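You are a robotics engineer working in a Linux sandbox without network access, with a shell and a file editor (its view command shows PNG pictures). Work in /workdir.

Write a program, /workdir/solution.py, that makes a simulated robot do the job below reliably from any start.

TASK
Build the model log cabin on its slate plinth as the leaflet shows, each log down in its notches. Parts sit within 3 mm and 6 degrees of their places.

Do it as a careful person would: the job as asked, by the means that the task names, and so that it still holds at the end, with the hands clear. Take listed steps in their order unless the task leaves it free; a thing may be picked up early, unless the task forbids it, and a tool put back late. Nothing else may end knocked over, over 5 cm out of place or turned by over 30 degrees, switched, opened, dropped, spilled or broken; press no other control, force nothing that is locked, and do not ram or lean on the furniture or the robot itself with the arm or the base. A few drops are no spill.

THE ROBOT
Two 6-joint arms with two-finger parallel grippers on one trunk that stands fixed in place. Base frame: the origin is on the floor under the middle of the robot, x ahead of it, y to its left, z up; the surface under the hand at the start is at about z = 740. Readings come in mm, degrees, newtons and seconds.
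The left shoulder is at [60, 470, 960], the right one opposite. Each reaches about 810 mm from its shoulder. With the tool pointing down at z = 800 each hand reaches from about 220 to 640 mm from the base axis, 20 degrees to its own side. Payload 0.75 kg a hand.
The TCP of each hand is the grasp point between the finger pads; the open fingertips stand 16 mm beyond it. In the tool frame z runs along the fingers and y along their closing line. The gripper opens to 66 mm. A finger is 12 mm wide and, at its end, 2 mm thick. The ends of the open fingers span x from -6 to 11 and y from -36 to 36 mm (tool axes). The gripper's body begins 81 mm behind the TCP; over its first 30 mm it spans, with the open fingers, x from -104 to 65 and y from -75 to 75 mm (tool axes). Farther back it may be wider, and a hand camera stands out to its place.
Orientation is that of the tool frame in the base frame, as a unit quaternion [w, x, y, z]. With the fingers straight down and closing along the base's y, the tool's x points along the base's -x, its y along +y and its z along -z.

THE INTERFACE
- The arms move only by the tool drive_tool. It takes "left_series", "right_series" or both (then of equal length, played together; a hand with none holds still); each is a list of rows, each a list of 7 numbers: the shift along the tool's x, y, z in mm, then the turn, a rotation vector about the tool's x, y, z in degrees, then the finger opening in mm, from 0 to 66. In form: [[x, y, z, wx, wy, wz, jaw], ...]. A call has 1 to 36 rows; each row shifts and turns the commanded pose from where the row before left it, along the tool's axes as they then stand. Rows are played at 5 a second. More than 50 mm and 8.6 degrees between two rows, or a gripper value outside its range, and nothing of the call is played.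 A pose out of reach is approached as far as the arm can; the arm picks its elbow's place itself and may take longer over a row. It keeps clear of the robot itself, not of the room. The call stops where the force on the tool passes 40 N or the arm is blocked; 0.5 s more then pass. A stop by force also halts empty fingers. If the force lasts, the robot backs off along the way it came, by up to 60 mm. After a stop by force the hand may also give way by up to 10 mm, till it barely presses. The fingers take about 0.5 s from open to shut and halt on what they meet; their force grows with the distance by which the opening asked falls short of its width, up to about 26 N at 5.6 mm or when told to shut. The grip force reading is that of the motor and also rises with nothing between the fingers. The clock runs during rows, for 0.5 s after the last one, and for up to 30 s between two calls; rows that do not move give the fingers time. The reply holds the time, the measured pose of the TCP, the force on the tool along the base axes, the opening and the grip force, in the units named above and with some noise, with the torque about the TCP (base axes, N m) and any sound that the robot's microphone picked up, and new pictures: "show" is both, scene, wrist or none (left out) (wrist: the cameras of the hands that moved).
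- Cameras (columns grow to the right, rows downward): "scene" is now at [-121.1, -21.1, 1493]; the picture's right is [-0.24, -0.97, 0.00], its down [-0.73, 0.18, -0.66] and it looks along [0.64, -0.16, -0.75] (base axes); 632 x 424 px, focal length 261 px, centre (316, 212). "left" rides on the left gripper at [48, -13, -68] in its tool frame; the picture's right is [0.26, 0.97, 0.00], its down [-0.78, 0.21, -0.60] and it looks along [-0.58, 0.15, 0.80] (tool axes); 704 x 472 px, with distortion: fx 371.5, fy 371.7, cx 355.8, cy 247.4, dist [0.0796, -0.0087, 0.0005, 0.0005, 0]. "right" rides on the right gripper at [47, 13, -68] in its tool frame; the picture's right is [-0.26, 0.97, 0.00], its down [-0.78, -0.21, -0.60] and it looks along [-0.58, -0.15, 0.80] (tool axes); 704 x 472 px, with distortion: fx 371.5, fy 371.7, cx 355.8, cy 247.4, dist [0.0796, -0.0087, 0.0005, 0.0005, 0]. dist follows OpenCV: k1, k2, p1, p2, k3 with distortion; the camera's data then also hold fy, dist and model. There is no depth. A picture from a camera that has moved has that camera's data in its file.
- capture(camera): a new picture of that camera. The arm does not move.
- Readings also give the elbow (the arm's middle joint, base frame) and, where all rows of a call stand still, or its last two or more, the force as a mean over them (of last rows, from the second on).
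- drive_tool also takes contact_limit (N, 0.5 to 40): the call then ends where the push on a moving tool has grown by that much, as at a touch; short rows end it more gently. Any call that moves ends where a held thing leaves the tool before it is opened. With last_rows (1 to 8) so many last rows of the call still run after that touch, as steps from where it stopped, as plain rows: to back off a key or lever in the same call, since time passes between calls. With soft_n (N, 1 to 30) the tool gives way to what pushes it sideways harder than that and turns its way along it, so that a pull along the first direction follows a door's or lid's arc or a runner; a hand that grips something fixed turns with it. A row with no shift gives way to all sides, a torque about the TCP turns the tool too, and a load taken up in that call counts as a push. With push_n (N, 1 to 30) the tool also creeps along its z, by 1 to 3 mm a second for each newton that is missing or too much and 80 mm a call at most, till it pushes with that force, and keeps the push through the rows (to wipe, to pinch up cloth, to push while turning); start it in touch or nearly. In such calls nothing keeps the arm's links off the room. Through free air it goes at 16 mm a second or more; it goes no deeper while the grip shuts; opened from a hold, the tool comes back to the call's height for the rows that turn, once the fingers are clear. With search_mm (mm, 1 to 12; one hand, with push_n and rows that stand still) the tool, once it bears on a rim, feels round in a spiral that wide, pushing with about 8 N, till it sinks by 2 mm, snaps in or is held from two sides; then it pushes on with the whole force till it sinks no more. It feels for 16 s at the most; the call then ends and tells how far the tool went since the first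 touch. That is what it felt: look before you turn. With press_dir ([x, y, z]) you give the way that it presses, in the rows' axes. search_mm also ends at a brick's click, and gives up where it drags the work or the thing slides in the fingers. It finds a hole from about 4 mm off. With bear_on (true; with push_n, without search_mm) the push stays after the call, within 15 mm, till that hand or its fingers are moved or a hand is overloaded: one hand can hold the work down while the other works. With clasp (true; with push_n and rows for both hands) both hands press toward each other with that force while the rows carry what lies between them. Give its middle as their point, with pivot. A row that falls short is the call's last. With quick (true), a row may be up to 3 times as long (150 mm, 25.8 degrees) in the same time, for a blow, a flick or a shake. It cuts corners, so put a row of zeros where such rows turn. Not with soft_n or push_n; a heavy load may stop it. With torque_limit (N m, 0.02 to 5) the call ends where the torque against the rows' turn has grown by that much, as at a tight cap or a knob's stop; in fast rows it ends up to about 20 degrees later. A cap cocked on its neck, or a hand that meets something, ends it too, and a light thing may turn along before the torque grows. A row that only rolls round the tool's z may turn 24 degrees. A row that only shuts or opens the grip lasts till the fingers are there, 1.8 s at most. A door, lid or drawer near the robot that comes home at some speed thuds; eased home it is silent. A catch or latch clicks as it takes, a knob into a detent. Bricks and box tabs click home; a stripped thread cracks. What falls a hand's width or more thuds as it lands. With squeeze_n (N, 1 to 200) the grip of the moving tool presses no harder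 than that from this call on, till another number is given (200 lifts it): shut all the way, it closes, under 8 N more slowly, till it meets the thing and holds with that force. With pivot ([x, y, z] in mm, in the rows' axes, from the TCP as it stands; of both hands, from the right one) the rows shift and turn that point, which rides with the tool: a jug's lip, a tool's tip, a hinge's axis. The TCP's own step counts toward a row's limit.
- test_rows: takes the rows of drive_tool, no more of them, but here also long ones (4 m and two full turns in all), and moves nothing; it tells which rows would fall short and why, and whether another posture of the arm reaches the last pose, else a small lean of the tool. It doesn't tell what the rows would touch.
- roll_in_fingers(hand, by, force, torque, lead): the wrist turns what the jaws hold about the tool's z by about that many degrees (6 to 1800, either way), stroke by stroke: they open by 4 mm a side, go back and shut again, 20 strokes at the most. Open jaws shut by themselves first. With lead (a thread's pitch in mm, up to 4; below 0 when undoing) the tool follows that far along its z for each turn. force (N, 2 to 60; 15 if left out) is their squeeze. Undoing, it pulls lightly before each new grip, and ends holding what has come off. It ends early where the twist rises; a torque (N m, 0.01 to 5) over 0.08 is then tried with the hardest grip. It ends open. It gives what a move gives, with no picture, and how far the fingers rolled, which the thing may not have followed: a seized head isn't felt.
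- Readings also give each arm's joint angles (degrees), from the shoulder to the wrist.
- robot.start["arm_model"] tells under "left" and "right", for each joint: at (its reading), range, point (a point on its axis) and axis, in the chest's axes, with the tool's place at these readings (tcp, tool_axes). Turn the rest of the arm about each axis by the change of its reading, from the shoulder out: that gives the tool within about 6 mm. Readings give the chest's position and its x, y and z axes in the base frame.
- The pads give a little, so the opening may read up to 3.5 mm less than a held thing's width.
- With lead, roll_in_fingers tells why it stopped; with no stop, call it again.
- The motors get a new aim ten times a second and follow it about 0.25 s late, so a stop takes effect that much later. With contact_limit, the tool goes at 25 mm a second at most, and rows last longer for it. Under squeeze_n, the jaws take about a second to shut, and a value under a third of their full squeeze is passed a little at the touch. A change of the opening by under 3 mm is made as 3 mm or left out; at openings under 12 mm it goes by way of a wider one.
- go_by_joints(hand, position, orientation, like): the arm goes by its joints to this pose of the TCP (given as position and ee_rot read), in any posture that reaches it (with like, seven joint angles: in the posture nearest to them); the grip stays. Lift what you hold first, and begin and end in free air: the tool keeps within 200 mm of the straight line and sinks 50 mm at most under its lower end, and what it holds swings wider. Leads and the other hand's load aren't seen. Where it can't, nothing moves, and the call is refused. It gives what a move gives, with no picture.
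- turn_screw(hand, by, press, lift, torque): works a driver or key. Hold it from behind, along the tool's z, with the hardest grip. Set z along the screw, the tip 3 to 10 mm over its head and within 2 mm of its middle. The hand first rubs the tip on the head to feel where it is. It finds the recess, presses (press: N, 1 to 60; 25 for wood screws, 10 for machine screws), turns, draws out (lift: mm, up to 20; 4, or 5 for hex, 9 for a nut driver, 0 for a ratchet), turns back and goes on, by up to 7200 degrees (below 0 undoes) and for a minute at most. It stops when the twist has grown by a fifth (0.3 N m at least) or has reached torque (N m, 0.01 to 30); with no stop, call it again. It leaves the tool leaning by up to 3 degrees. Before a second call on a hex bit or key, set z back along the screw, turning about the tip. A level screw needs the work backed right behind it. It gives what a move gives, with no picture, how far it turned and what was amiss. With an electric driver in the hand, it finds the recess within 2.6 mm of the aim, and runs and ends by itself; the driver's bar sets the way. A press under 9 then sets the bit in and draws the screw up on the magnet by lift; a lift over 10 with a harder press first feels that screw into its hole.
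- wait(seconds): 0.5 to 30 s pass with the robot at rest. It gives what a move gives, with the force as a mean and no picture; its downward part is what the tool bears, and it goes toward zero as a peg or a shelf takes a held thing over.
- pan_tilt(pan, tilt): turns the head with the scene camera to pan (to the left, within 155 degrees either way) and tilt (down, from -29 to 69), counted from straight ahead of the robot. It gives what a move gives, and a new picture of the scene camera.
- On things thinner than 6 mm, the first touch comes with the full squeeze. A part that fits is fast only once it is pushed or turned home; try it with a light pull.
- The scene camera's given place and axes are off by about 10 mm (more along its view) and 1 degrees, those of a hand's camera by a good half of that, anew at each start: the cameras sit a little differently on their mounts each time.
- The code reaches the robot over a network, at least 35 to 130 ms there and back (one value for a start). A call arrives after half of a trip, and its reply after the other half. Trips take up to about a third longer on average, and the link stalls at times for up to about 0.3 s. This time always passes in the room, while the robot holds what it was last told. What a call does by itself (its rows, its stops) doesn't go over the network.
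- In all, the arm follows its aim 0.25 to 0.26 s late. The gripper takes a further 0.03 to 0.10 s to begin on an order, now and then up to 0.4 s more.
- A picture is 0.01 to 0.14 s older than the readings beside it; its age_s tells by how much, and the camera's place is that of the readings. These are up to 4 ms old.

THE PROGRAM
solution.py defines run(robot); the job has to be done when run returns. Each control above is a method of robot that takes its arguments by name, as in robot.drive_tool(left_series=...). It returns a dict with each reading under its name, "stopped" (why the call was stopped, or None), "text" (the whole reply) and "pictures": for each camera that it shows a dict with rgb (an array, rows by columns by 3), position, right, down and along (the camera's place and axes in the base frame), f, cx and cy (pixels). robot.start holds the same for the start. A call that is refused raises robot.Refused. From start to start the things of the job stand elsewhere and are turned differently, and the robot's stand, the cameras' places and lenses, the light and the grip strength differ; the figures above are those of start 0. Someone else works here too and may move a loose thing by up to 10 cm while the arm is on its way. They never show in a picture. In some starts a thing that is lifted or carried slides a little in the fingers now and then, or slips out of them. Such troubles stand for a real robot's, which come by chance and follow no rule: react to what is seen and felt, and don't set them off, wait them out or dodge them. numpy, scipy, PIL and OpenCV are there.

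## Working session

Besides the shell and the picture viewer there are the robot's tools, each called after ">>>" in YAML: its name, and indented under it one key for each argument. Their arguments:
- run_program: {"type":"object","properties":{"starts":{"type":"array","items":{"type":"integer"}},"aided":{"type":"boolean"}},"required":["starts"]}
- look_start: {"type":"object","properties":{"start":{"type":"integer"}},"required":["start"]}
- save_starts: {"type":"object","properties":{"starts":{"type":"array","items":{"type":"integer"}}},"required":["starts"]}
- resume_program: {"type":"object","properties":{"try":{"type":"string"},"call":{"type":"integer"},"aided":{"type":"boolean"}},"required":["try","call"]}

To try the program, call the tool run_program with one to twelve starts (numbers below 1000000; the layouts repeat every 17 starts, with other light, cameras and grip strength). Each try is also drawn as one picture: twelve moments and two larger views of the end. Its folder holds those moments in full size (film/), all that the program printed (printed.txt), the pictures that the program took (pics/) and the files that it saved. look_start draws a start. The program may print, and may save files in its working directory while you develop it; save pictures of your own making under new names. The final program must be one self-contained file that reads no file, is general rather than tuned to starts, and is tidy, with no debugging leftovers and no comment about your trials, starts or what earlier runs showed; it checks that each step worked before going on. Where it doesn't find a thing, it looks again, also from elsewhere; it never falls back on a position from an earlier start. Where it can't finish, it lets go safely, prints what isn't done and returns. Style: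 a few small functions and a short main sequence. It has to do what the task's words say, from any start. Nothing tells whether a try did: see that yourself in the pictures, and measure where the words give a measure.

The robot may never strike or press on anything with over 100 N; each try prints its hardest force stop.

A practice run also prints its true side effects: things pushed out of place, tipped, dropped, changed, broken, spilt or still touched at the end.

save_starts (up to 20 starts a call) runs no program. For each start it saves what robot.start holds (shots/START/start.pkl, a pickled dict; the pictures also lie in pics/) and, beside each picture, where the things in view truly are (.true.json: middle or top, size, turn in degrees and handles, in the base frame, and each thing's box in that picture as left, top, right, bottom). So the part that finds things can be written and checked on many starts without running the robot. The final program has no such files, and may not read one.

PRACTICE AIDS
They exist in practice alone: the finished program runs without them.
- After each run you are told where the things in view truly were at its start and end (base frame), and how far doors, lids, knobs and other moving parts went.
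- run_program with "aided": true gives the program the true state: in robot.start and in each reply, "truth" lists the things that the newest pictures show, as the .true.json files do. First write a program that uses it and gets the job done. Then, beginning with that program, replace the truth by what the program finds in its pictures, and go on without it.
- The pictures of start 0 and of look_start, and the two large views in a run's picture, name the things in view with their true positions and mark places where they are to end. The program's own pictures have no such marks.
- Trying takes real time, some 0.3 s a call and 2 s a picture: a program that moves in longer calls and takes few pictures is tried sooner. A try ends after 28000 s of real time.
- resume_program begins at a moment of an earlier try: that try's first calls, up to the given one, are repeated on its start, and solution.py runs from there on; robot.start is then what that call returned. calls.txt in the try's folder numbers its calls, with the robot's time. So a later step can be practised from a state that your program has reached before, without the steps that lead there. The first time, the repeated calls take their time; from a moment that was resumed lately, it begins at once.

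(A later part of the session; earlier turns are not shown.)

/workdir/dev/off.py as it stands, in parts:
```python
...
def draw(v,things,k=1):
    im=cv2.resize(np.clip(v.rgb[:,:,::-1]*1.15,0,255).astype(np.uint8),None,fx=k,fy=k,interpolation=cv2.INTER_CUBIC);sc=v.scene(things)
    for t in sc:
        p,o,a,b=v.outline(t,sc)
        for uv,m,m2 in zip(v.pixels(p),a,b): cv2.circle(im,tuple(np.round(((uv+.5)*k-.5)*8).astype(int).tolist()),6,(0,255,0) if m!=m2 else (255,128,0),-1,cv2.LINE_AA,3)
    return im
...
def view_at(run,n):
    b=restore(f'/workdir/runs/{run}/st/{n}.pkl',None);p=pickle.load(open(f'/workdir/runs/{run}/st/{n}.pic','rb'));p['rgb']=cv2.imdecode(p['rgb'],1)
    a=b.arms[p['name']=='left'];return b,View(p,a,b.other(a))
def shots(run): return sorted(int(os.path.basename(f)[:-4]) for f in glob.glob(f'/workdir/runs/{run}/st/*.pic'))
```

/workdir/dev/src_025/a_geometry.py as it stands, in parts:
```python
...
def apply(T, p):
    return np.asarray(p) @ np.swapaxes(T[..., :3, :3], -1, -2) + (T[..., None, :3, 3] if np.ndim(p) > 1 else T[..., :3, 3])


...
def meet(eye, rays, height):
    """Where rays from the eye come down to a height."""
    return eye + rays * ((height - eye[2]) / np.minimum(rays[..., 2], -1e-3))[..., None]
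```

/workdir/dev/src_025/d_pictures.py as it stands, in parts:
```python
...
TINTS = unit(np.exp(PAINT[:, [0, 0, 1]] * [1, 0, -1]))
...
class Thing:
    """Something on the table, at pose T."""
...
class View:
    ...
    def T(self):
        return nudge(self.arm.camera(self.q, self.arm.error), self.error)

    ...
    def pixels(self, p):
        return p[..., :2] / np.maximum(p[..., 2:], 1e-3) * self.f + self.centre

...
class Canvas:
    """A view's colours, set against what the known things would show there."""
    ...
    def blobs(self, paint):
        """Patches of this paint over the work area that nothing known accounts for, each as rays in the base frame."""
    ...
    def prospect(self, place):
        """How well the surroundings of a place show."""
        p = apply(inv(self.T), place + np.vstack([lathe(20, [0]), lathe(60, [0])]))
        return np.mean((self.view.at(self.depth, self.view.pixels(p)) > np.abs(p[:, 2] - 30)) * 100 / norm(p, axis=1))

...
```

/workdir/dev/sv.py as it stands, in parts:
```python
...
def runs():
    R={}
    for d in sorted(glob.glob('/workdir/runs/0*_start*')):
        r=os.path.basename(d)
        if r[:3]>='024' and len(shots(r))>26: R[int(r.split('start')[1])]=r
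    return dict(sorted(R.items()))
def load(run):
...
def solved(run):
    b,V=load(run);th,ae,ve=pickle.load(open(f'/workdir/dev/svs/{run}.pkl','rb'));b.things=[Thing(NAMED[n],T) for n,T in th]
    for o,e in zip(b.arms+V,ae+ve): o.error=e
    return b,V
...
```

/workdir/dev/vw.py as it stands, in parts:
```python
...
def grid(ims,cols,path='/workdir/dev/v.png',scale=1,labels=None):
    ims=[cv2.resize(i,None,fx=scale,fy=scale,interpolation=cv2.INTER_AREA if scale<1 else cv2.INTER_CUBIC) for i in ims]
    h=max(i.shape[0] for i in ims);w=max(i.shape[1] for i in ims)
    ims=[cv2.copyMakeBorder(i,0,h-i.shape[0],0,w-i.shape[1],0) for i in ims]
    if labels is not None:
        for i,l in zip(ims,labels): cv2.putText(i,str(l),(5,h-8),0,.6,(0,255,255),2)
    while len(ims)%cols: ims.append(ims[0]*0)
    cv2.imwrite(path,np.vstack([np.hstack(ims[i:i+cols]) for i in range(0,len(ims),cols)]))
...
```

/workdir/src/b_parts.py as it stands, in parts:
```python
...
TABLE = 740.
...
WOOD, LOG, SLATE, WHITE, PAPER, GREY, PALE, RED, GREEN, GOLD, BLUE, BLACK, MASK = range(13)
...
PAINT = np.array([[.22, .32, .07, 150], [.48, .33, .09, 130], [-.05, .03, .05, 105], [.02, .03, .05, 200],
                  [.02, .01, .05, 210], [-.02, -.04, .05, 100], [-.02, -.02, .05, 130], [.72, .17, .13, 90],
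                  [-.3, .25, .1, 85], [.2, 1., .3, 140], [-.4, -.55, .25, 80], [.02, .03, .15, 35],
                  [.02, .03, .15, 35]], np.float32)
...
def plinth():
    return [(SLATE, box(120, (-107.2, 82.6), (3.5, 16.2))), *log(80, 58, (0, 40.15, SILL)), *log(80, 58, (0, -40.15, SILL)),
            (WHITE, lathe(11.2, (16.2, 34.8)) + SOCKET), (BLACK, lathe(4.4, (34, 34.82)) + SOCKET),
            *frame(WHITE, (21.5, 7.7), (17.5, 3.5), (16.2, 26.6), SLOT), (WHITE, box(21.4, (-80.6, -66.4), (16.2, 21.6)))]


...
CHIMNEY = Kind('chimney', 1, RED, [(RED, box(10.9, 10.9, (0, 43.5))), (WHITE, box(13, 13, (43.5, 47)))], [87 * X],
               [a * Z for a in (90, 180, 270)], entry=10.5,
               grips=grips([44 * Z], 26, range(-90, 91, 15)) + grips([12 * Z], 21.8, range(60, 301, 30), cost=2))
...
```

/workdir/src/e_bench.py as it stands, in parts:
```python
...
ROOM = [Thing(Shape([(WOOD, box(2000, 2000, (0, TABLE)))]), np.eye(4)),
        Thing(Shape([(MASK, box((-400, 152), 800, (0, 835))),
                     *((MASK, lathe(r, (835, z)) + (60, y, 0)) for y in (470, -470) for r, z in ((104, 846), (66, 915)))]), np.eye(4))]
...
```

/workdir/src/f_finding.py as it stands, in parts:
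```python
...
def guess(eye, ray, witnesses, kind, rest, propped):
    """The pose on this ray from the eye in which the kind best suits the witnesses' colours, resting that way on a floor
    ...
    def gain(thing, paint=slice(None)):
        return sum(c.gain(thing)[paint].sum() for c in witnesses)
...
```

```bash
cd /workdir/dev && cat off.py sv.py; cat ../src/build.py; cat score.py; df -h /workdir | tail -1; ls /tmp/sv_* | head -50
```

```text
import sys,pickle,json,types,time;sys.path.insert(0,'/workdir')
import solution as S
from solution import *
from vw import grid
S.P=print
def records(run):
    f=open(f'/workdir/runs/{run}/rec.pkl','rb')
    while True:
        try: name,k,r=pickle.load(f)
        except EOFError: return
        for p in r.get('pictures',{}).values(): p['rgb']=cv2.imdecode(p['rgb'],1)
        yield name,k,r
def truth(n):
    return [({'cabin plinth':PLINTH,'long log':LONG,'short log':SHORT,'gable':GABLE}[x['name']],np.array(x['centre']),x['yaw']) for x in json.load(open(f'/workdir/shots/{n%17}/pics/000_scene.true.json'))['things']]
def draw(v,things,k=1):
    im=cv2.resize(np.clip(v.rgb[:,:,::-1]*1.15,0,255).astype(np.uint8),None,fx=k,fy=k,interpolation=cv2.INTER_CUBIC);sc=v.scene(things)
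    for t in sc:
        p,o,a,b=v.outline(t,sc)
        for uv,m,m2 in zip(v.pixels(p),a,b): cv2.circle(im,tuple(np.round(((uv+.5)*k-.5)*8).astype(int).tolist()),6,(0,255,0) if m!=m2 else (255,128,0),-1,cv2.LINE_AA,3)
    return im
def pics(run):
    return {i:r['pictures'][k['camera']] for i,(n,k,r) in enumerate(records(run)) if n=='capture'}
import glob,os
def rebuild(run,calls,at=None):
    """views at these calls from the checkpoints"""
    cps=sorted(int(f.split('_')[-1][:-4]) for f in glob.glob(f'/workdir/runs/{run}/bench_*.pkl'));B={};out={}
    f=open(f'/workdir/runs/{run}/rec.pkl','rb')
    for i in range(max(calls)+1):
        n,k,r=pickle.load(f)
        if 'left_ee_rot' in r: last=r
        if i in calls and n=='capture':
            c=at or max([c for c in cps if c<i] or cps[:1])
            if c not in B: B[c]=restore(f'/workdir/runs/{run}/bench_{c}.pkl',None)
            b=B[c];[a.read(last) for a in b.arms];a=b.arms[k['camera']=='left'];p=r['pictures'][a.name];p['rgb']=cv2.imdecode(p['rgb'],1)
            out[i]=b,View(p,a,b.other(a))
    return out

def view_at(run,n):
    b=restore(f'/workdir/runs/{run}/st/{n}.pkl',None);p=pickle.load(open(f'/workdir/runs/{run}/st/{n}.pic','rb'));p['rgb']=cv2.imdecode(p['rgb'],1)
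    a=b.arms[p['name']=='left'];return b,View(p,a,b.other(a))
def shots(run): return sorted(int(os.path.basename(f)[:-4]) for f in glob.glob(f'/workdir/runs/{run}/st/*.pic'))
"""first-survey data of recorded runs"""
import sys;sys.path.insert(0,'/workdir/dev')
from off import *
def runs():
    R={}
    for d in sorted(glob.glob('/workdir/runs/0*_start*')):
        r=os.path.basename(d)
        if r[:3]>='024' and len(shots(r))>26: R[int(r.split('start')[1])]=r
    return dict(sorted(R.items()))
def load(run):
    N=shots(run);B=[]
    for n in N[:45]:
        B.append(view_at(run,n))
        if sum(bool(b.things) for b,v in B)>=16: break
    k=next(i for i,(b,v) in enumerate(B) if b.things);b=B[k][0];V=[v for _,v in B[k-8:]]
    for v in V:
        v.arm=b.arms[v.arm.name=='left']
    return b,V
def true_logs(run,b):
    T=truth(int(run.split('start')[1]));p,yaw=next((c,y) for k,c,y in T if k is PLINTH)
    M=b.plinth.T@inv(pose([*p[:2],TABLE],rot(yaw*Z))@pose(12.3*Y))
    return [(k,apply(M,c)) for k,c,y in T if k is not PLINTH]
def judge(run,b):
    T=true_logs(run,b);bad=[]
    for k,c in T:
        d=min([norm(t.middle-c) for t in b.all(k)]or[999])
        if d>9: bad.append('%s@%d,%d off %d'%(k.name,c[0],c[1],d))
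    return bad+['no '+k.name for k in KINDS if missing(b.things,[k])]
def one(run):
    b,V=load(run);log=[];S.P=lambda *a:log.append(' '.join(map(str,a)));t=time.time();S.RANDOM=np.random.default_rng(int(os.environ.get('SEED',0)))
    for i,p in enumerate((False,False,True)):
        if take_stock(b,V,p,0): break
    open(f'/tmp/sv_{run}.txt','w').write('\n'.join(log));pickle.dump(([(t.kind.name,t.T) for t in b.things],[a.error for a in b.arms],[v.error for v in V]),open(f'/workdir/dev/svs/{run}.pkl','wb'))
    L=b.all(LEAFLET);return '%s L%d passes %d %.0fs leaflet %s %s'%(run,int(run.split('start')[1])%17,i+1,time.time()-t,L and (L[0].T[:2,3]-b.plinth.middle[:2]).round(),judge(run,b))
def solved(run):
    b,V=load(run);th,ae,ve=pickle.load(open(f'/workdir/dev/svs/{run}.pkl','rb'));b.things=[Thing(NAMED[n],T) for n,T in th]
    for o,e in zip(b.arms+V,ae+ve): o.error=e
    return b,V
if __name__=='__main__':
    from multiprocessing import Pool
    os.makedirs('svs',exist_ok=True);R=runs();R=[R[int(s)] for s in sys.argv[1:]] or list(R.values())
    with Pool(2) as p:
        for l in p.imap(one,R): print(l,flush=True)
"""build.py [final | extra files...]: concatenates the sources; lines ending in ## are dev-only."""
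import sys,glob,os
os.chdir(os.path.dirname(os.path.abspath(__file__)))
s=''.join(open(f).read() for f in sorted(glob.glob('[a-w]_*.py')))
if sys.argv[1:]==['final']:
    s=''.join(l for l in s.splitlines(True) if not l.rstrip().endswith('##'))
elif sys.argv[1:2]==['resume']:
    s+=open('x_rec.py').read()+'''
def run(robot):
    Rec.n = %s
    assemble(restore('/workdir/runs/%s/bench_%s.pkl', Rec(robot)))
'''%(sys.argv[3],sys.argv[2],sys.argv[3])+''.join(open(f).read() for f in sys.argv[4:])
else:
    s+=''.join(open(f).read() for f in ['x_rec.py']+sys.argv[1:])
compile(s,'solution.py','exec');open('../solution.py','w').write(s);print(s.count('\n'),'lines')
"""score.py RUNPREFIX: summary per run: troubles, my final estimates, true errors (aided)"""
import sys,re,glob,pickle,numpy as np
def truth_errors(d):
    try: f=open(d+'/rec.pkl','rb')
    except OSError: return ''
    T=[]
    try:
        while True:
            n,k,r=pickle.load(f)
            if n=='capture' and 'truth' in r: T.append(r['truth'])
    except Exception: pass
    if not T: return ''
    seats={}
    for c in range(1,7):
        for j,s in enumerate((1,-1)): seats[2*c-2+j]=('short log',58*s,0,756.65+10*c,90) if c%2 else ('long log',0,40.15*s,756.65+10*c,0)
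    seats|={12:('door',0,-58.7,786,0),13:('gable',58,0,840,90),14:('gable',-58,0,840,90),15:('long log',0,0,851.6,0),16:('roof',0,0,858,0),17:('chimney',52,0,900.3,0),18:('flag',-97.1,-84.4,823,None)}
    out={}
    for t in T:
        p=[x for x in t if 'plinth' in x['name']]
        if not p: continue
        p=p[0];a=np.radians(p['yaw']);R=np.array([[np.cos(a),np.sin(a),0],[-np.sin(a),np.cos(a),0],[0,0,1]])
        for s,(name,x,y,z,yaw) in seats.items():
            for o in t:
                if name in o['name']:
                    e=R@(np.array(o['centre'])-[*p['centre'][:2],0])-[x,y+12.3,z]
                    if np.linalg.norm(e)<9: out[s]=(np.linalg.norm(e),0 if yaw is None else abs((o['yaw']-p['yaw']-yaw+45)%90-45),o['tilt'],e)
    return 'TRUE '+' '.join('%.1f'%out[s][0] if s in out else '-' for s in range(19))+' | yaw<=%d tilt<=%d'%(max(o[1] for o in out.values()),max(min(o[2],abs(180-o[2])) for o in out.values())) if out else ''
for d in sorted(glob.glob('/workdir/runs/%s*'%sys.argv[1]),key=lambda s:(s.split('_')[0],int(s.split('start')[-1]))):
    L=open(d+'/out.txt').read().splitlines();off={};step=-1;tr=[];retry=[];sunk=0
    for l in L:
        if l.startswith('STEP'): step=int(l.split()[1]);sunk=0
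        if l.startswith('INSPECT'): off[int(l.split()[1])]=float(re.search(r'off (\S+)',l)[1])
        if l.startswith('TROUBLE'): tr.append('%d:%s'%(step,l[8:].replace('the ','').strip()[:70]))
        if 'SUNK' in l:
            sunk+=1
            if sunk>1: retry.append(step)
    print(d.split('/')[-1],'L%d'%(int(d.split('start')[-1])%17),L[-1][:60],'| retries',retry,'| straightened',sum('STRAIGHT' in l for l in L),'| passes',sum(l.startswith('pass') for l in L))
    print('   MINE',' '.join('%.1f'%off[s] if s in off else '-' for s in range(19)))
    t=truth_errors(d)
    if t: print('  ',t)
    if tr: print('  ',' ; '.join(tr))
/dev/vda        252G  8.2G   73G  11% /
/tmp/sv_024_start13.txt
/tmp/sv_024_start8.txt
/tmp/sv_025_start21.txt
/tmp/sv_025_start22.txt
/tmp/sv_025_start24.txt
/tmp/sv_025_start26.txt
/tmp/sv_025_start28.txt
/tmp/sv_025_start31.txt
/tmp/sv_027_start17.txt
/tmp/sv_027_start18.txt
/tmp/sv_027_start19.txt
/tmp/sv_027_start20.txt
/tmp/sv_027_start23.txt
/tmp/sv_027_start25.txt
/tmp/sv_027_start29.txt
/tmp/sv_027_start30.txt
/tmp/sv_027_start32.txt
```

```bash
cd /workdir/dev && export OMP_NUM_THREADS=1 OPENBLAS_NUM_THREADS=1 && cat > t51.py <<'E'
import sys;sys.path.insert(0,'/workdir/dev')
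from off import *
import sv
run=sys.argv[1];c=np.array([*eval(sys.argv[2]),775.])
b,V=sv.solved(run)
print([t.kind.name for t in b.things])
things=[t for t in b.things if t.kind is not CHIMNEY]
C=[Canvas(v,things+ROOM[1:]) for v in V]
pat=[(cv,r,meet(cv.eye,r.mean(0),TABLE+25)) for cv in C for r in cv.blobs(RED)]
pat.sort(key=lambda p:-len(p[1]))
print([(len(p[1]),p[2][:2].round()) for p in pat[:10]])
cv,rays,place=pat[0]
W=sorted(C,key=lambda c:-c.prospect(place)-9*(c is cv))[:7]
G=[]
for rest in CHIMNEY.rests:
    g=Thing(CHIMNEY,guess(cv.eye,rays[len(rays)//2],W,CHIMNEY,rest,False));G.append(g)
    print(g.T[:3,3],g.T[2,:3],sum(w.gain(g) for w in W))
    print([w.gain(g)[[RED,WHITE]] for w in W])
ims=[]
for w in W[:6]:
    v=w.view;uv=v.pixels(apply(inv(v.T),G[0].middle)).astype(int);im=draw(v,things+G[:1],3)
    im=cv2.copyMakeBorder(im,300,300,300,300,0);x,y=np.clip(uv*3+300,200,[im.shape[1]-200,im.shape[0]-200]);ims.append(im[y-200:y+200,x-200:x+200])
grid(ims,3)
E
python t51.py 027_start29 484,-102; cat vw.py
```

```text
['plinth', 'leaflet', 'roof', 'door', 'flagpole', 'long log', 'long log', 'long log', 'long log', 'long log', 'long log', 'gable', 'gable', 'short log', 'short log', 'short log', 'short log', 'short log', 'short log', 'long log', 'door holder', 'pole holder']
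[(55, array([ 484., -106.])), (48, array([ 489., -108.])), (44, array([ 489., -101.])), (40, array([ 251., -814.])), (32, array([ 493., -106.])), (30, array([482., -98.])), (25, array([ 489., -106.])), (23, array([ 484., -107.])), (18, array([484., -96.])), (18, array([ 480., -111.]))]
[ 483.49 -102.42  749.3 ] [-0.  0.  1.] [   0.    0.    0. -367.    0.    0.    0.   62.    0.    0.    0.    0.    0.]
[array([ 28., -50.]), array([ -5., -61.]), array([ -6., -90.]), array([ 12., -50.]), array([ -2., -56.]), array([ 15., -50.]), array([ 20., -10.])]
[ 456.6  -107.2   750.01] [0.   1.   0.06] [   0.    0.    0.  -70.    0.    0.    0. -428.    0.    0.    0.    0.    0.]
[array([-23., -11.]), array([-90.,  -8.]), array([-127.,  -11.]), array([-61., -11.]), array([-68.,  -9.]), array([-36., -13.]), array([-23.,  -7.])]
import pickle,cv2,numpy as np,sys
def grid(ims,cols,path='/workdir/dev/v.png',scale=1,labels=None):
    ims=[cv2.resize(i,None,fx=scale,fy=scale,interpolation=cv2.INTER_AREA if scale<1 else cv2.INTER_CUBIC) for i in ims]
    h=max(i.shape[0] for i in ims);w=max(i.shape[1] for i in ims)
    ims=[cv2.copyMakeBorder(i,0,h-i.shape[0],0,w-i.shape[1],0) for i in ims]
    if labels is not None:
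        for i,l in zip(ims,labels): cv2.putText(i,str(l),(5,h-8),0,.6,(0,255,255),2)
    while len(ims)%cols: ims.append(ims[0]*0)
    cv2.imwrite(path,np.vstack([np.hstack(ims[i:i+cols]) for i in range(0,len(ims),cols)]))
if __name__=='__main__':
    L=pickle.load(open(sys.argv[1],'rb'));idx=eval(sys.argv[2])
    grid([L[i][2]['pictures'][L[i][0]]['rgb'][:,:,::-1].copy() for i in idx],int(sys.argv[3]),scale=float(sys.argv[4]),labels=idx)
```

View /workdir/dev/v.png

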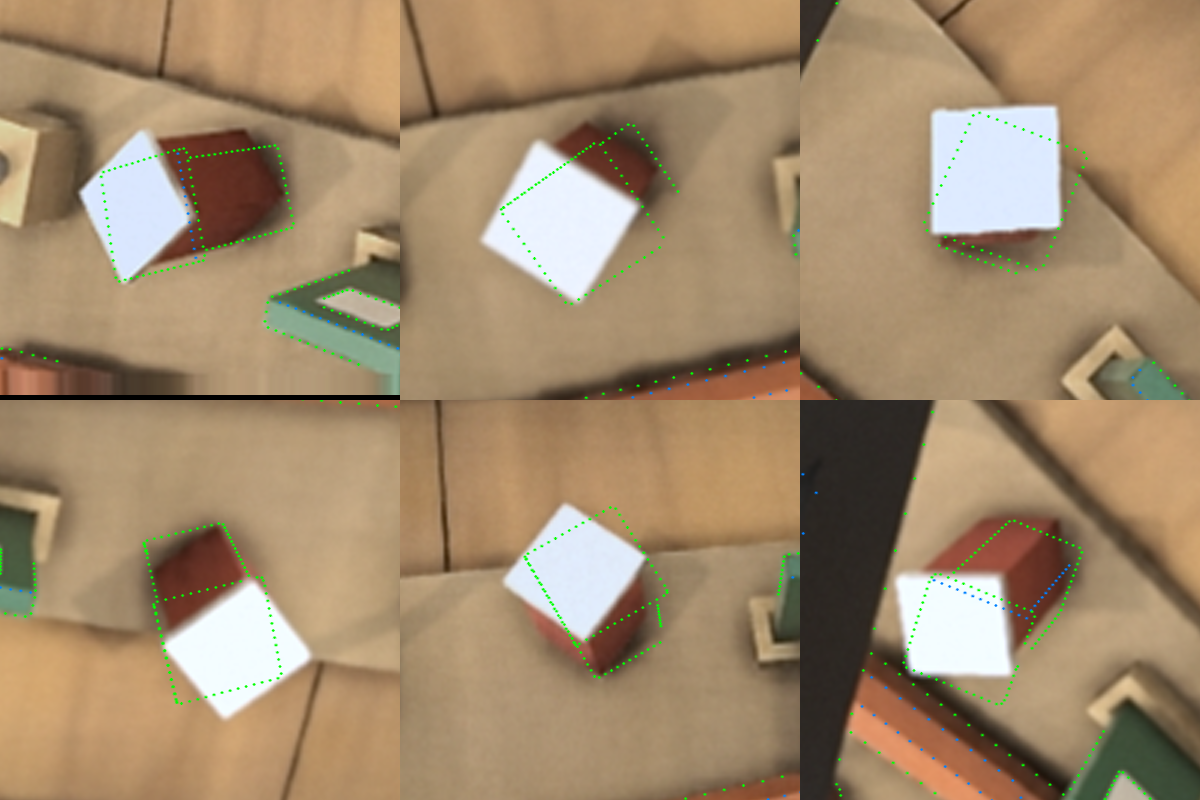

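```bash
cd /workdir/dev && export OMP_NUM_THREADS=1 OPENBLAS_NUM_THREADS=1 && cat > t52.py <<'E'
import sys;sys.path.insert(0,'/workdir/dev')
from off import *
import sv
def raw(run,n):
    p=pickle.load(open(f'/workdir/runs/{run}/st/{n}.pic','rb'));return p['name'],cv2.imdecode(p['rgb'],1)
for s,run in sv.runs().items():
    N=shots(run)[:28];out=[]
    for name in ('right','left'):
        R=np.array([im[::3,::3] for nm,im in (raw(run,n) for n in N) if nm==name])
        b=view_at(run,N[-1])[0].arms[name=='left'].balance
        out.append('%s clip%% %s bal %s'%(name[0],((R>=250).mean((0,1,2))*100).round(1),b.round(2)))
    print(s,*out)
N=shots('027_start23')[:28];ims=[raw('027_start23',n) for n in N]
grid([im[:,:,::-1].copy() for nm,im in ims if nm=='right'][2:8],3,scale=.8)
E
python t52.py
```

```text
8 r clip% [4.6 1.3 0.6] bal [0.87 0.94 0.99] l clip% [2.3 1.1 0.3] bal [0.96 1.   1.02]
13 r clip% [0.2 0.3 0.5] bal [1.07 1.04 0.97] l clip% [4.5 3.7 3.9] bal [0.86 0.84 0.79]
17 r clip% [0.5 0.6 0.5] bal [1.   0.98 0.95] l clip% [1.6 1.9 0.7] bal [0.97 0.95 0.94]
18 r clip% [0.2 0.4 0.4] bal [0.97 0.95 0.92] l clip% [1.9 2.1 1.6] bal [0.92 0.91 0.88]
19 r clip% [0.1 0.1 0. ] bal [0.97 0.95 0.95] l clip% [3.2 1.8 0.9] bal [0.89 0.87 0.85]
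20 r clip% [5.2 2.7 0.9] bal [0.79 0.85 0.93] l clip% [3.6 2.  0.7] bal [0.86 0.9  0.97]
21 r clip% [3.  0.7 0. ] bal [0.85 0.93 1.02] l clip% [1.3 0.7 0. ] bal [0.87 0.91 0.98]
22 r clip% [2.1 1.  0.4] bal [0.93 0.96 1.  ] l clip% [0.8 1.  0.4] bal [0.9  0.94 0.98]
23 r clip% [35.2  9.9  4.4] bal [0.68 0.71 0.73] l clip% [2.2 0.8 0.4] bal [0.84 0.88 0.91]
24 r clip% [2.2 2.  1.4] bal [1.   0.99 0.99] l clip% [0.8 0.8 0.1] bal [1.02 1.02 1.01]
25 r clip% [2.9 2.  1.8] bal [0.94 0.95 0.94] l clip% [6.2 4.  3.2] bal [0.83 0.84 0.83]
26 r clip% [5.3 2.2 0.4] bal [0.87 0.95 1.01] l clip% [1.7 0.4 0.2] bal [0.94 1.03 1.08]
28 r clip% [4.9 3.8 3.2] bal [0.84 0.85 0.87] l clip% [1.8 1.2 0.2] bal [0.88 0.92 0.96]
29 r clip% [0.9 0.5 0.1] bal [0.83 0.87 0.93] l clip% [4.4 2.7 0.9] bal [0.78 0.82 0.91]
30 r clip% [0.5 0.6 0.6] bal [1.1  1.08 1.  ] l clip% [4.3 2.5 2.8] bal [0.89 0.89 0.84]
31 r clip% [1.  1.3 0.9] bal [0.84 0.81 0.8 ] l clip% [0.  2.  2.4] bal [0.94 0.82 0.77]
32 r clip% [0. 0. 0.] bal [0.97 1.01 1.07] l clip% [6.7 2.5 0.6] bal [0.79 0.86 0.93]
```

View /workdir/dev/v.png

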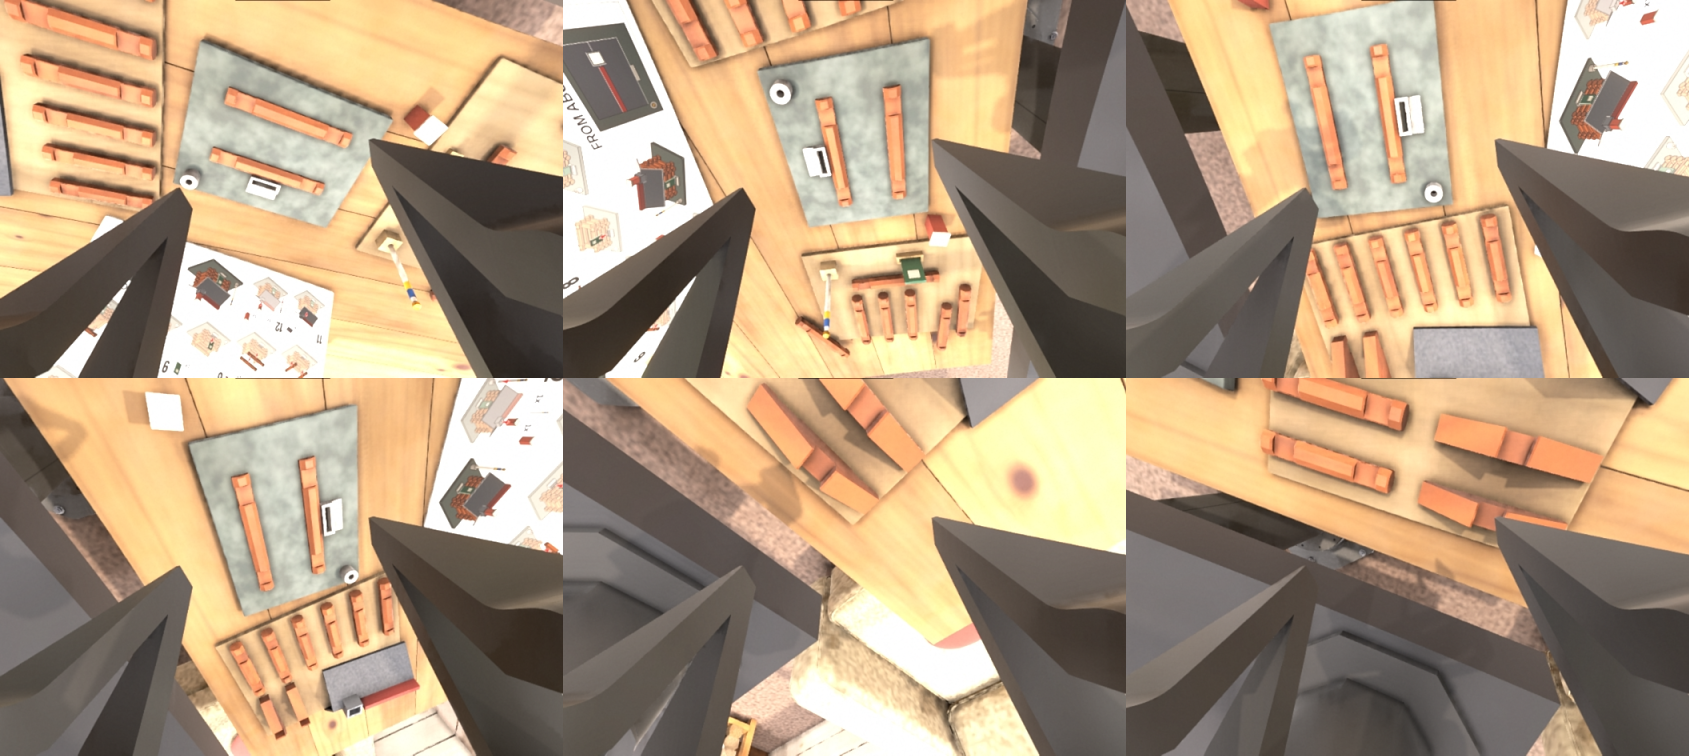

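```bash
cd /workdir/dev && export OMP_NUM_THREADS=1 OPENBLAS_NUM_THREADS=1 && cat > t53.py <<'E'
import sys;sys.path.insert(0,'/workdir/dev')
from off import *
import sv
np.set_printoptions(precision=2)
for s,run in sv.runs().items():
    b,V=sv.solved(run);o=[]
    for arm in b.arms:
        vs=[v for v in V if v.arm is arm];R=np.array([cv2.blur(v.rgb,(5,5))[::5,::5]/arm.balance for v in vs])
        L={m:[] for m in (WOOD,LOG,RED,GREEN,GOLD,BLUE,SLATE,GREY,PALE)}
        for v in vs:
            c=Canvas(v,b.things+ROOM[1:]);rgb=cv2.blur(v.rgb,(3,3))[1::4,1::4];sp=meet(c.eye,c.rays@c.T[:3,:3].T,TABLE).reshape(*c.depth.shape,3)
            for m in L:
                k=cv2.erode(((c.paint==m)&(c.depth>0)).astype(np.uint8),np.ones((3,3)) if m not in(GOLD,BLUE,PALE) else np.ones((2,2)))>0
                if m==WOOD: k&=(abs(sp[...,0]-380)<150)&(abs(sp[...,1]-b.plinth.T[1,3])<350)
                L[m]+=list(rgb[k][:,1]/TINTS[m,1]*TINTS[m].max()/PAINT[m,3])
        print(s,arm.name[0],'top',R[:4].max((0,1,2)).round(),R.max((0,1,2)).round(),*['%d:%s'%(m,np.percentile(L[m],[50,90,98] if m<2 else [95]).round(1)) for m in L if L[m]])
E
python t53.py; grep -E "survey|TROUBLE|STEP" ../runs/027_start23/out.txt | cut -c1-330 | head -20
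```

```text
8 r top [262. 261. 255.] [262. 261. 255.] 0:[1.  1.2 1.3] 1:[1.2 1.5 1.6] 7:[2.2] 8:[1.5] 9:[1.8] 10:[2.3] 2:[1.3] 5:[1.2] 6:[1.3]
8 l top [261. 261. 260.] [261. 261. 260.] 0:[1.  1.3 1.4] 1:[1.3 1.5 1.6] 7:[1.5] 8:[1.6] 9:[1.9] 10:[2.] 2:[1.3] 5:[1.2] 6:[1.1]
13 r top [256. 256. 255.] [256. 256. 255.] 0:[1.1 1.3 1.5] 1:[1.3 1.6 1.8] 7:[2.8] 8:[1.8] 9:[2.1] 10:[1.9] 2:[1.5] 5:[1.2] 6:[1.3]
13 l top [256. 256. 257.] [257. 257. 257.] 0:[1.  1.2 1.3] 1:[1.3 1.5 1.6] 7:[2.7] 8:[1.2] 9:[1.5] 10:[2.3] 2:[1.2] 5:[1.] 6:[1.]
17 r top [257. 260. 257.] [257. 260. 257.] 0:[1.  1.2 1.3] 1:[1.3 1.6 1.8] 7:[2.5] 8:[1.9] 9:[1.6] 10:[1.9] 2:[1.4] 5:[1.3] 6:[1.4]
17 l top [255. 255. 255.] [260. 259. 256.] 0:[1.  1.1 1.2] 1:[1.2 1.5 1.6] 7:[1.7] 8:[1.5] 9:[1.7] 10:[1.6] 2:[1.3] 5:[1.1] 6:[1.2]
18 r top [255. 257. 257.] [255. 257. 257.] 0:[1.  1.2 1.4] 1:[1.2 1.5 1.6] 7:[2.2] 8:[1.9] 9:[1.6] 10:[1.6] 2:[1.3] 5:[1.1] 6:[1.2]
18 l top [257. 258. 257.] [257. 258. 257.] 0:[0.9 1.1 1.3] 1:[1.3 1.5 1.6] 7:[1.9] 8:[1.5] 9:[1.6] 10:[2.3] 2:[1.2] 5:[1.] 6:[1.1]
19 r top [266. 267. 259.] [266. 267. 259.] 0:[1.  1.2 1.2] 1:[1.2 1.4 1.5] 7:[2.] 8:[1.6] 9:[1.7] 10:[2.5] 2:[1.2] 5:[1.1] 6:[1.2]
19 l top [260. 259. 259.] [260. 259. 259.] 0:[1.  1.2 1.3] 1:[1.3 1.6 1.7] 7:[1.9] 8:[1.5] 9:[1.4] 10:[1.5] 2:[1.2] 5:[1.1] 6:[0.7]
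20 r top [264. 264. 264.] [264. 264. 264.] 0:[1.  1.2 1.3] 1:[1.2 1.5 1.6] 7:[2.7] 8:[1.5] 9:[1.8] 10:[2.5] 2:[1.3] 5:[1.1] 6:[1.1]
20 l top [255. 254. 252.] [258. 258. 258.] 0:[1.  1.3 1.4] 1:[1.3 1.5 1.7] 7:[2.7] 8:[1.3] 9:[1.7] 10:[1.5] 2:[1.3] 5:[1.1] 6:[0.7]
21 r top [265. 264. 257.] [265. 264. 257.] 0:[1.  1.2 1.2] 1:[1.2 1.5 1.5] 7:[2.3] 8:[1.2] 9:[1.3] 10:[1.8] 2:[1.3] 5:[1.1] 6:[1.3]
21 l top [243. 241. 240.] [255. 255. 254.] 0:[1.  1.2 1.2] 1:[1.2 1.4 1.6] 7:[1.4] 8:[1.4] 9:[1.9] 10:[2.4] 2:[1.2] 5:[0.9]
22 r top [253. 253. 253.] [256. 256. 256.] 0:[1.  1.3 1.4] 1:[1.4 1.6 1.8] 7:[2.4] 8:[1.7] 9:[1.9] 10:[2.5] 2:[1.4] 5:[1.2] 6:[1.3]
22 l top [255. 255. 254.] [257. 255. 255.] 0:[1.  1.2 1.3] 1:[1.3 1.5 1.6] 7:[1.3] 8:[1.8] 9:[2.] 10:[1.7] 2:[1.3] 5:[1.1] 6:[1.1]
23 r top [257. 259. 260.] [257. 259. 260.] 0:[1.3 1.5 1.5] 1:[1.5 1.8 1.9] 7:[2.8] 9:[1.6] 10:[3.2] 2:[1.6] 5:[1.4] 6:[1.4]
23 l top [258. 259. 259.] [258. 259. 259.] 0:[1.  1.2 1.4] 1:[1.3 1.5 1.6] 7:[1.8] 9:[1.5] 10:[1.7] 2:[1.3] 5:[1.1]
24 r top [241. 239. 238.] [256. 256. 255.] 0:[1.  1.3 1.4] 1:[1.2 1.5 1.7] 7:[2.2] 8:[1.8] 9:[1.9] 10:[1.7] 2:[1.3] 5:[1.] 6:[1.3]
24 l top [261. 260. 262.] [261. 260. 262.] 0:[1.  1.2 1.3] 1:[1.3 1.5 1.5] 7:[2.] 8:[1.7] 9:[1.7] 10:[2.1] 2:[1.3] 5:[1.] 6:[1.3]
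25 r top [263. 262. 261.] [263. 262. 261.] 0:[1.1 1.3 1.5] 1:[1.3 1.6 1.7] 7:[2.3] 8:[1.8] 9:[1.8] 10:[2.2] 2:[1.4] 5:[1.2] 6:[1.3]
25 l top [288. 283. 282.] [288. 283. 282.] 0:[1.1 1.4 1.4] 1:[1.3 1.5 1.6] 7:[1.6] 8:[1.5] 9:[1.8] 10:[2.4] 2:[1.4] 5:[1.3] 6:[1.1]
26 r top [261. 262. 262.] [261. 262. 262.] 0:[1.  1.2 1.3] 1:[1.3 1.5 1.6] 7:[2.3] 8:[1.6] 9:[1.4] 10:[2.5] 2:[1.3] 5:[1.2] 6:[1.3]
26 l top [244. 231. 226.] [260. 252. 245.] 0:[1.  1.2 1.4] 1:[1.3 1.5 1.6] 7:[1.7] 8:[1.2] 9:[1.6] 10:[2.3] 2:[1.2] 5:[0.9] 6:[0.6]
28 r top [274. 275. 275.] [274. 275. 275.] 0:[1.  1.2 1.3] 1:[1.3 1.5 1.6] 7:[2.] 8:[1.6] 9:[1.4] 10:[2.9] 2:[1.2] 5:[1.1] 6:[1.2]
28 l top [252. 251. 250.] [256. 256. 250.] 0:[1.  1.1 1.2] 1:[1.2 1.3 1.4] 7:[1.6] 8:[1.5] 9:[1.7] 10:[2.1] 2:[1.2] 5:[1.]
29 r top [249. 249. 241.] [255. 256. 255.] 0:[1.  1.2 1.3] 1:[1.2 1.5 1.6] 7:[2.1] 8:[1.7] 9:[1.7] 10:[2.8] 2:[1.3] 5:[1.] 6:[1.2]
29 l top [255. 255. 252.] [259. 259. 259.] 0:[1.  1.1 1.2] 1:[1.1 1.4 1.5] 7:[1.] 8:[1.7] 9:[1.5] 10:[2.4] 2:[1.2] 5:[1.] 6:[0.7]
30 r top [251. 251. 251.] [255. 256. 256.] 0:[1.  1.3 1.4] 1:[1.3 1.6 1.8] 7:[2.7] 8:[0.9] 9:[1.6] 10:[2.2] 2:[1.4] 5:[1.3] 6:[1.2]
30 l top [255. 255. 255.] [255. 255. 255.] 0:[1.  1.2 1.3] 1:[1.3 1.5 1.6] 7:[2.7] 8:[1.5] 9:[1.7] 10:[1.9] 2:[1.2] 5:[0.9] 6:[1.]
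31 r top [272. 272. 273.] [272. 272. 273.] 0:[0.9 1.1 1.3] 1:[1.2 1.5 1.6] 7:[2.1] 8:[1.3] 9:[1.3] 10:[2.] 2:[1.3] 5:[1.1] 6:[1.2]
31 l top [239. 257. 257.] [242. 258. 259.] 0:[1.  1.2 1.3] 1:[1.3 1.5 1.6] 7:[1.8] 8:[1.6] 9:[1.5] 10:[2.1] 2:[1.3] 5:[1.1] 6:[0.5]
32 r top [228. 233. 233.] [231. 236. 238.] 0:[1.1 1.2 1.3] 1:[1.3 1.5 1.6] 7:[2.2] 8:[1.5] 9:[1.3] 10:[2.] 2:[1.3] 5:[1.1] 6:[1.3]
32 l top [265. 264. 256.] [265. 264. 256.] 0:[1.  1.2 1.3] 1:[1.3 1.5 1.6] 7:[0.9] 8:[1.7] 9:[1.5] 10:[1.8] 2:[1.3] 5:[1.1]
survey leaflet 0.75 | roof 0.72 | chimney 0.76 | flagpole 0.67 | short log 0.81 | long log 0.78 | long log 0.67 | long log 0.75 | gable 0.69 | long log 0.72 | long log 0.80 | short log 0.76 | long log 0.66 | gable 0.60 | short log 0.77 | short log 0.69 | short log 0.75 | short log 0.70 | short log 0.82
survey leaflet 0.75 | roof 0.72 | chimney 0.76 | flagpole 0.67 | long log 0.79 | long log 0.66 | long log 0.75 | gable 0.69 | long log 0.73 | long log 0.80 | long log 0.68 | gable 0.59 | long log 0.81 | short log 0.77 | short log 0.77 | short log 0.69 | short log 0.69 | short log 0.75 | short log 0.73
survey leaflet 0.75 | roof 0.73 | chimney 0.76 | flagpole 0.67 | long log 0.78 | long log 0.66 | long log 0.75 | gable 0.69 | long log 0.73 | long log 0.80 | long log 0.68 | gable 0.59 | long log 0.81 | short log 0.77 | short log 0.77 | short log 0.69 | short log 0.69 | short log 0.75 | short log 0.73
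survey leaflet 0.75 | roof 0.72 | chimney 0.77 | flagpole 0.67 | long log 0.78 | long log 0.70 | long log 0.76 | gable 0.66 | long log 0.74 | long log 0.80 | long log 0.66 | gable 0.61 | long log 0.81 | short log 0.75 | short log 0.76 | short log 0.68 | short log 0.69 | short log 0.75 | short log 0.73
survey leaflet 0.75 | roof 0.72 | chimney 0.77 | flagpole 0.67 | long log 0.78 | long log 0.70 | long log 0.76 | gable 0.66 | long log 0.74 | long log 0.80 | long log 0.65 | gable 0.61 | long log 0.81 | short log 0.75 | short log 0.76 | short log 0.68 | short log 0.69 | short log 0.75 | short log 0.73
survey leaflet 0.75 | roof 0.72 | chimney 0.77 | flagpole 0.67 | long log 0.78 | long log 0.70 | long log 0.76 | gable 0.66 | long log 0.74 | long log 0.80 | long log 0.65 | gable 0.61 | long log 0.81 | short log 0.75 | short log 0.76 | short log 0.68 | short log 0.69 | short log 0.75 | short log 0.73
survey leaflet 0.76 | roof 0.73 | chimney 0.77 | flagpole 0.68 | long log 0.77 | long log 0.74 | long log 0.76 | gable 0.66 | long log 0.74 | long log 0.80 | long log 0.65 | gable 0.61 | long log 0.79 | short log 0.76 | short log 0.76 | short log 0.70 | short log 0.71 | short log 0.75 | short log 0.72
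survey leaflet 0.76 | roof 0.73 | chimney 0.77 | flagpole 0.69 | long log 0.77 | long log 0.74 | long log 0.76 | gable 0.66 | long log 0.74 | long log 0.80 | long log 0.65 | gable 0.61 | long log 0.79 | short log 0.76 | short log 0.76 | short log 0.70 | short log 0.71 | short log 0.75 | short log 0.71
survey leaflet 0.76 | roof 0.73 | chimney 0.77 | flagpole 0.69 | long log 0.77 | long log 0.74 | long log 0.76 | gable 0.66 | long log 0.74 | long log 0.80 | long log 0.65 | gable 0.61 | long log 0.79 | short log 0.76 | short log 0.76 | short log 0.70 | short log 0.71 | short log 0.75 | short log 0.71
survey leaflet 0.77 | roof 0.73 | chimney 0.76 | flagpole 0.69 | long log 0.77 | long log 0.74 | long log 0.74 | gable 0.66 | long log 0.72 | long log 0.79 | long log 0.65 | gable 0.64 | long log 0.79 | short log 0.76 | short log 0.76 | short log 0.70 | short log 0.70 | short log 0.75 | short log 0.70
survey leaflet 0.77 | roof 0.73 | chimney 0.76 | flagpole 0.69 | long log 0.77 | long log 0.74 | long log 0.74 | gable 0.66 | long log 0.72 | long log 0.79 | long log 0.65 | gable 0.64 | long log 0.79 | short log 0.76 | short log 0.76 | short log 0.70 | short log 0.70 | short log 0.75 | short log 0.71
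survey leaflet 0.77 | roof 0.73 | chimney 0.76 | flagpole 0.69 | long log 0.77 | long log 0.74 | long log 0.74 | gable 0.66 | long log 0.72 | long log 0.79 | long log 0.65 | gable 0.64 | long log 0.79 | short log 0.76 | short log 0.76 | short log 0.70 | short log 0.70 | short log 0.75 | short log 0.71
STEP 0 short log call 180 time 500.9 cpu 289 22:38:09
STEP 1 short log call 249 time 626.9 cpu 298 22:40:14
STEP 2 long log call 314 time 709.9 cpu 302 22:41:45
STEP 3 long log call 383 time 800.2 cpu 309 22:43:24
STEP 4 short log call 478 time 929.0 cpu 315 22:45:53
STEP 5 short log call 548 time 1019.8 cpu 319 22:47:31
STEP 6 long log call 619 time 1107.4 cpu 323 22:49:02
STEP 7 long log call 685 time 1191.6 cpu 327 22:50:30
```

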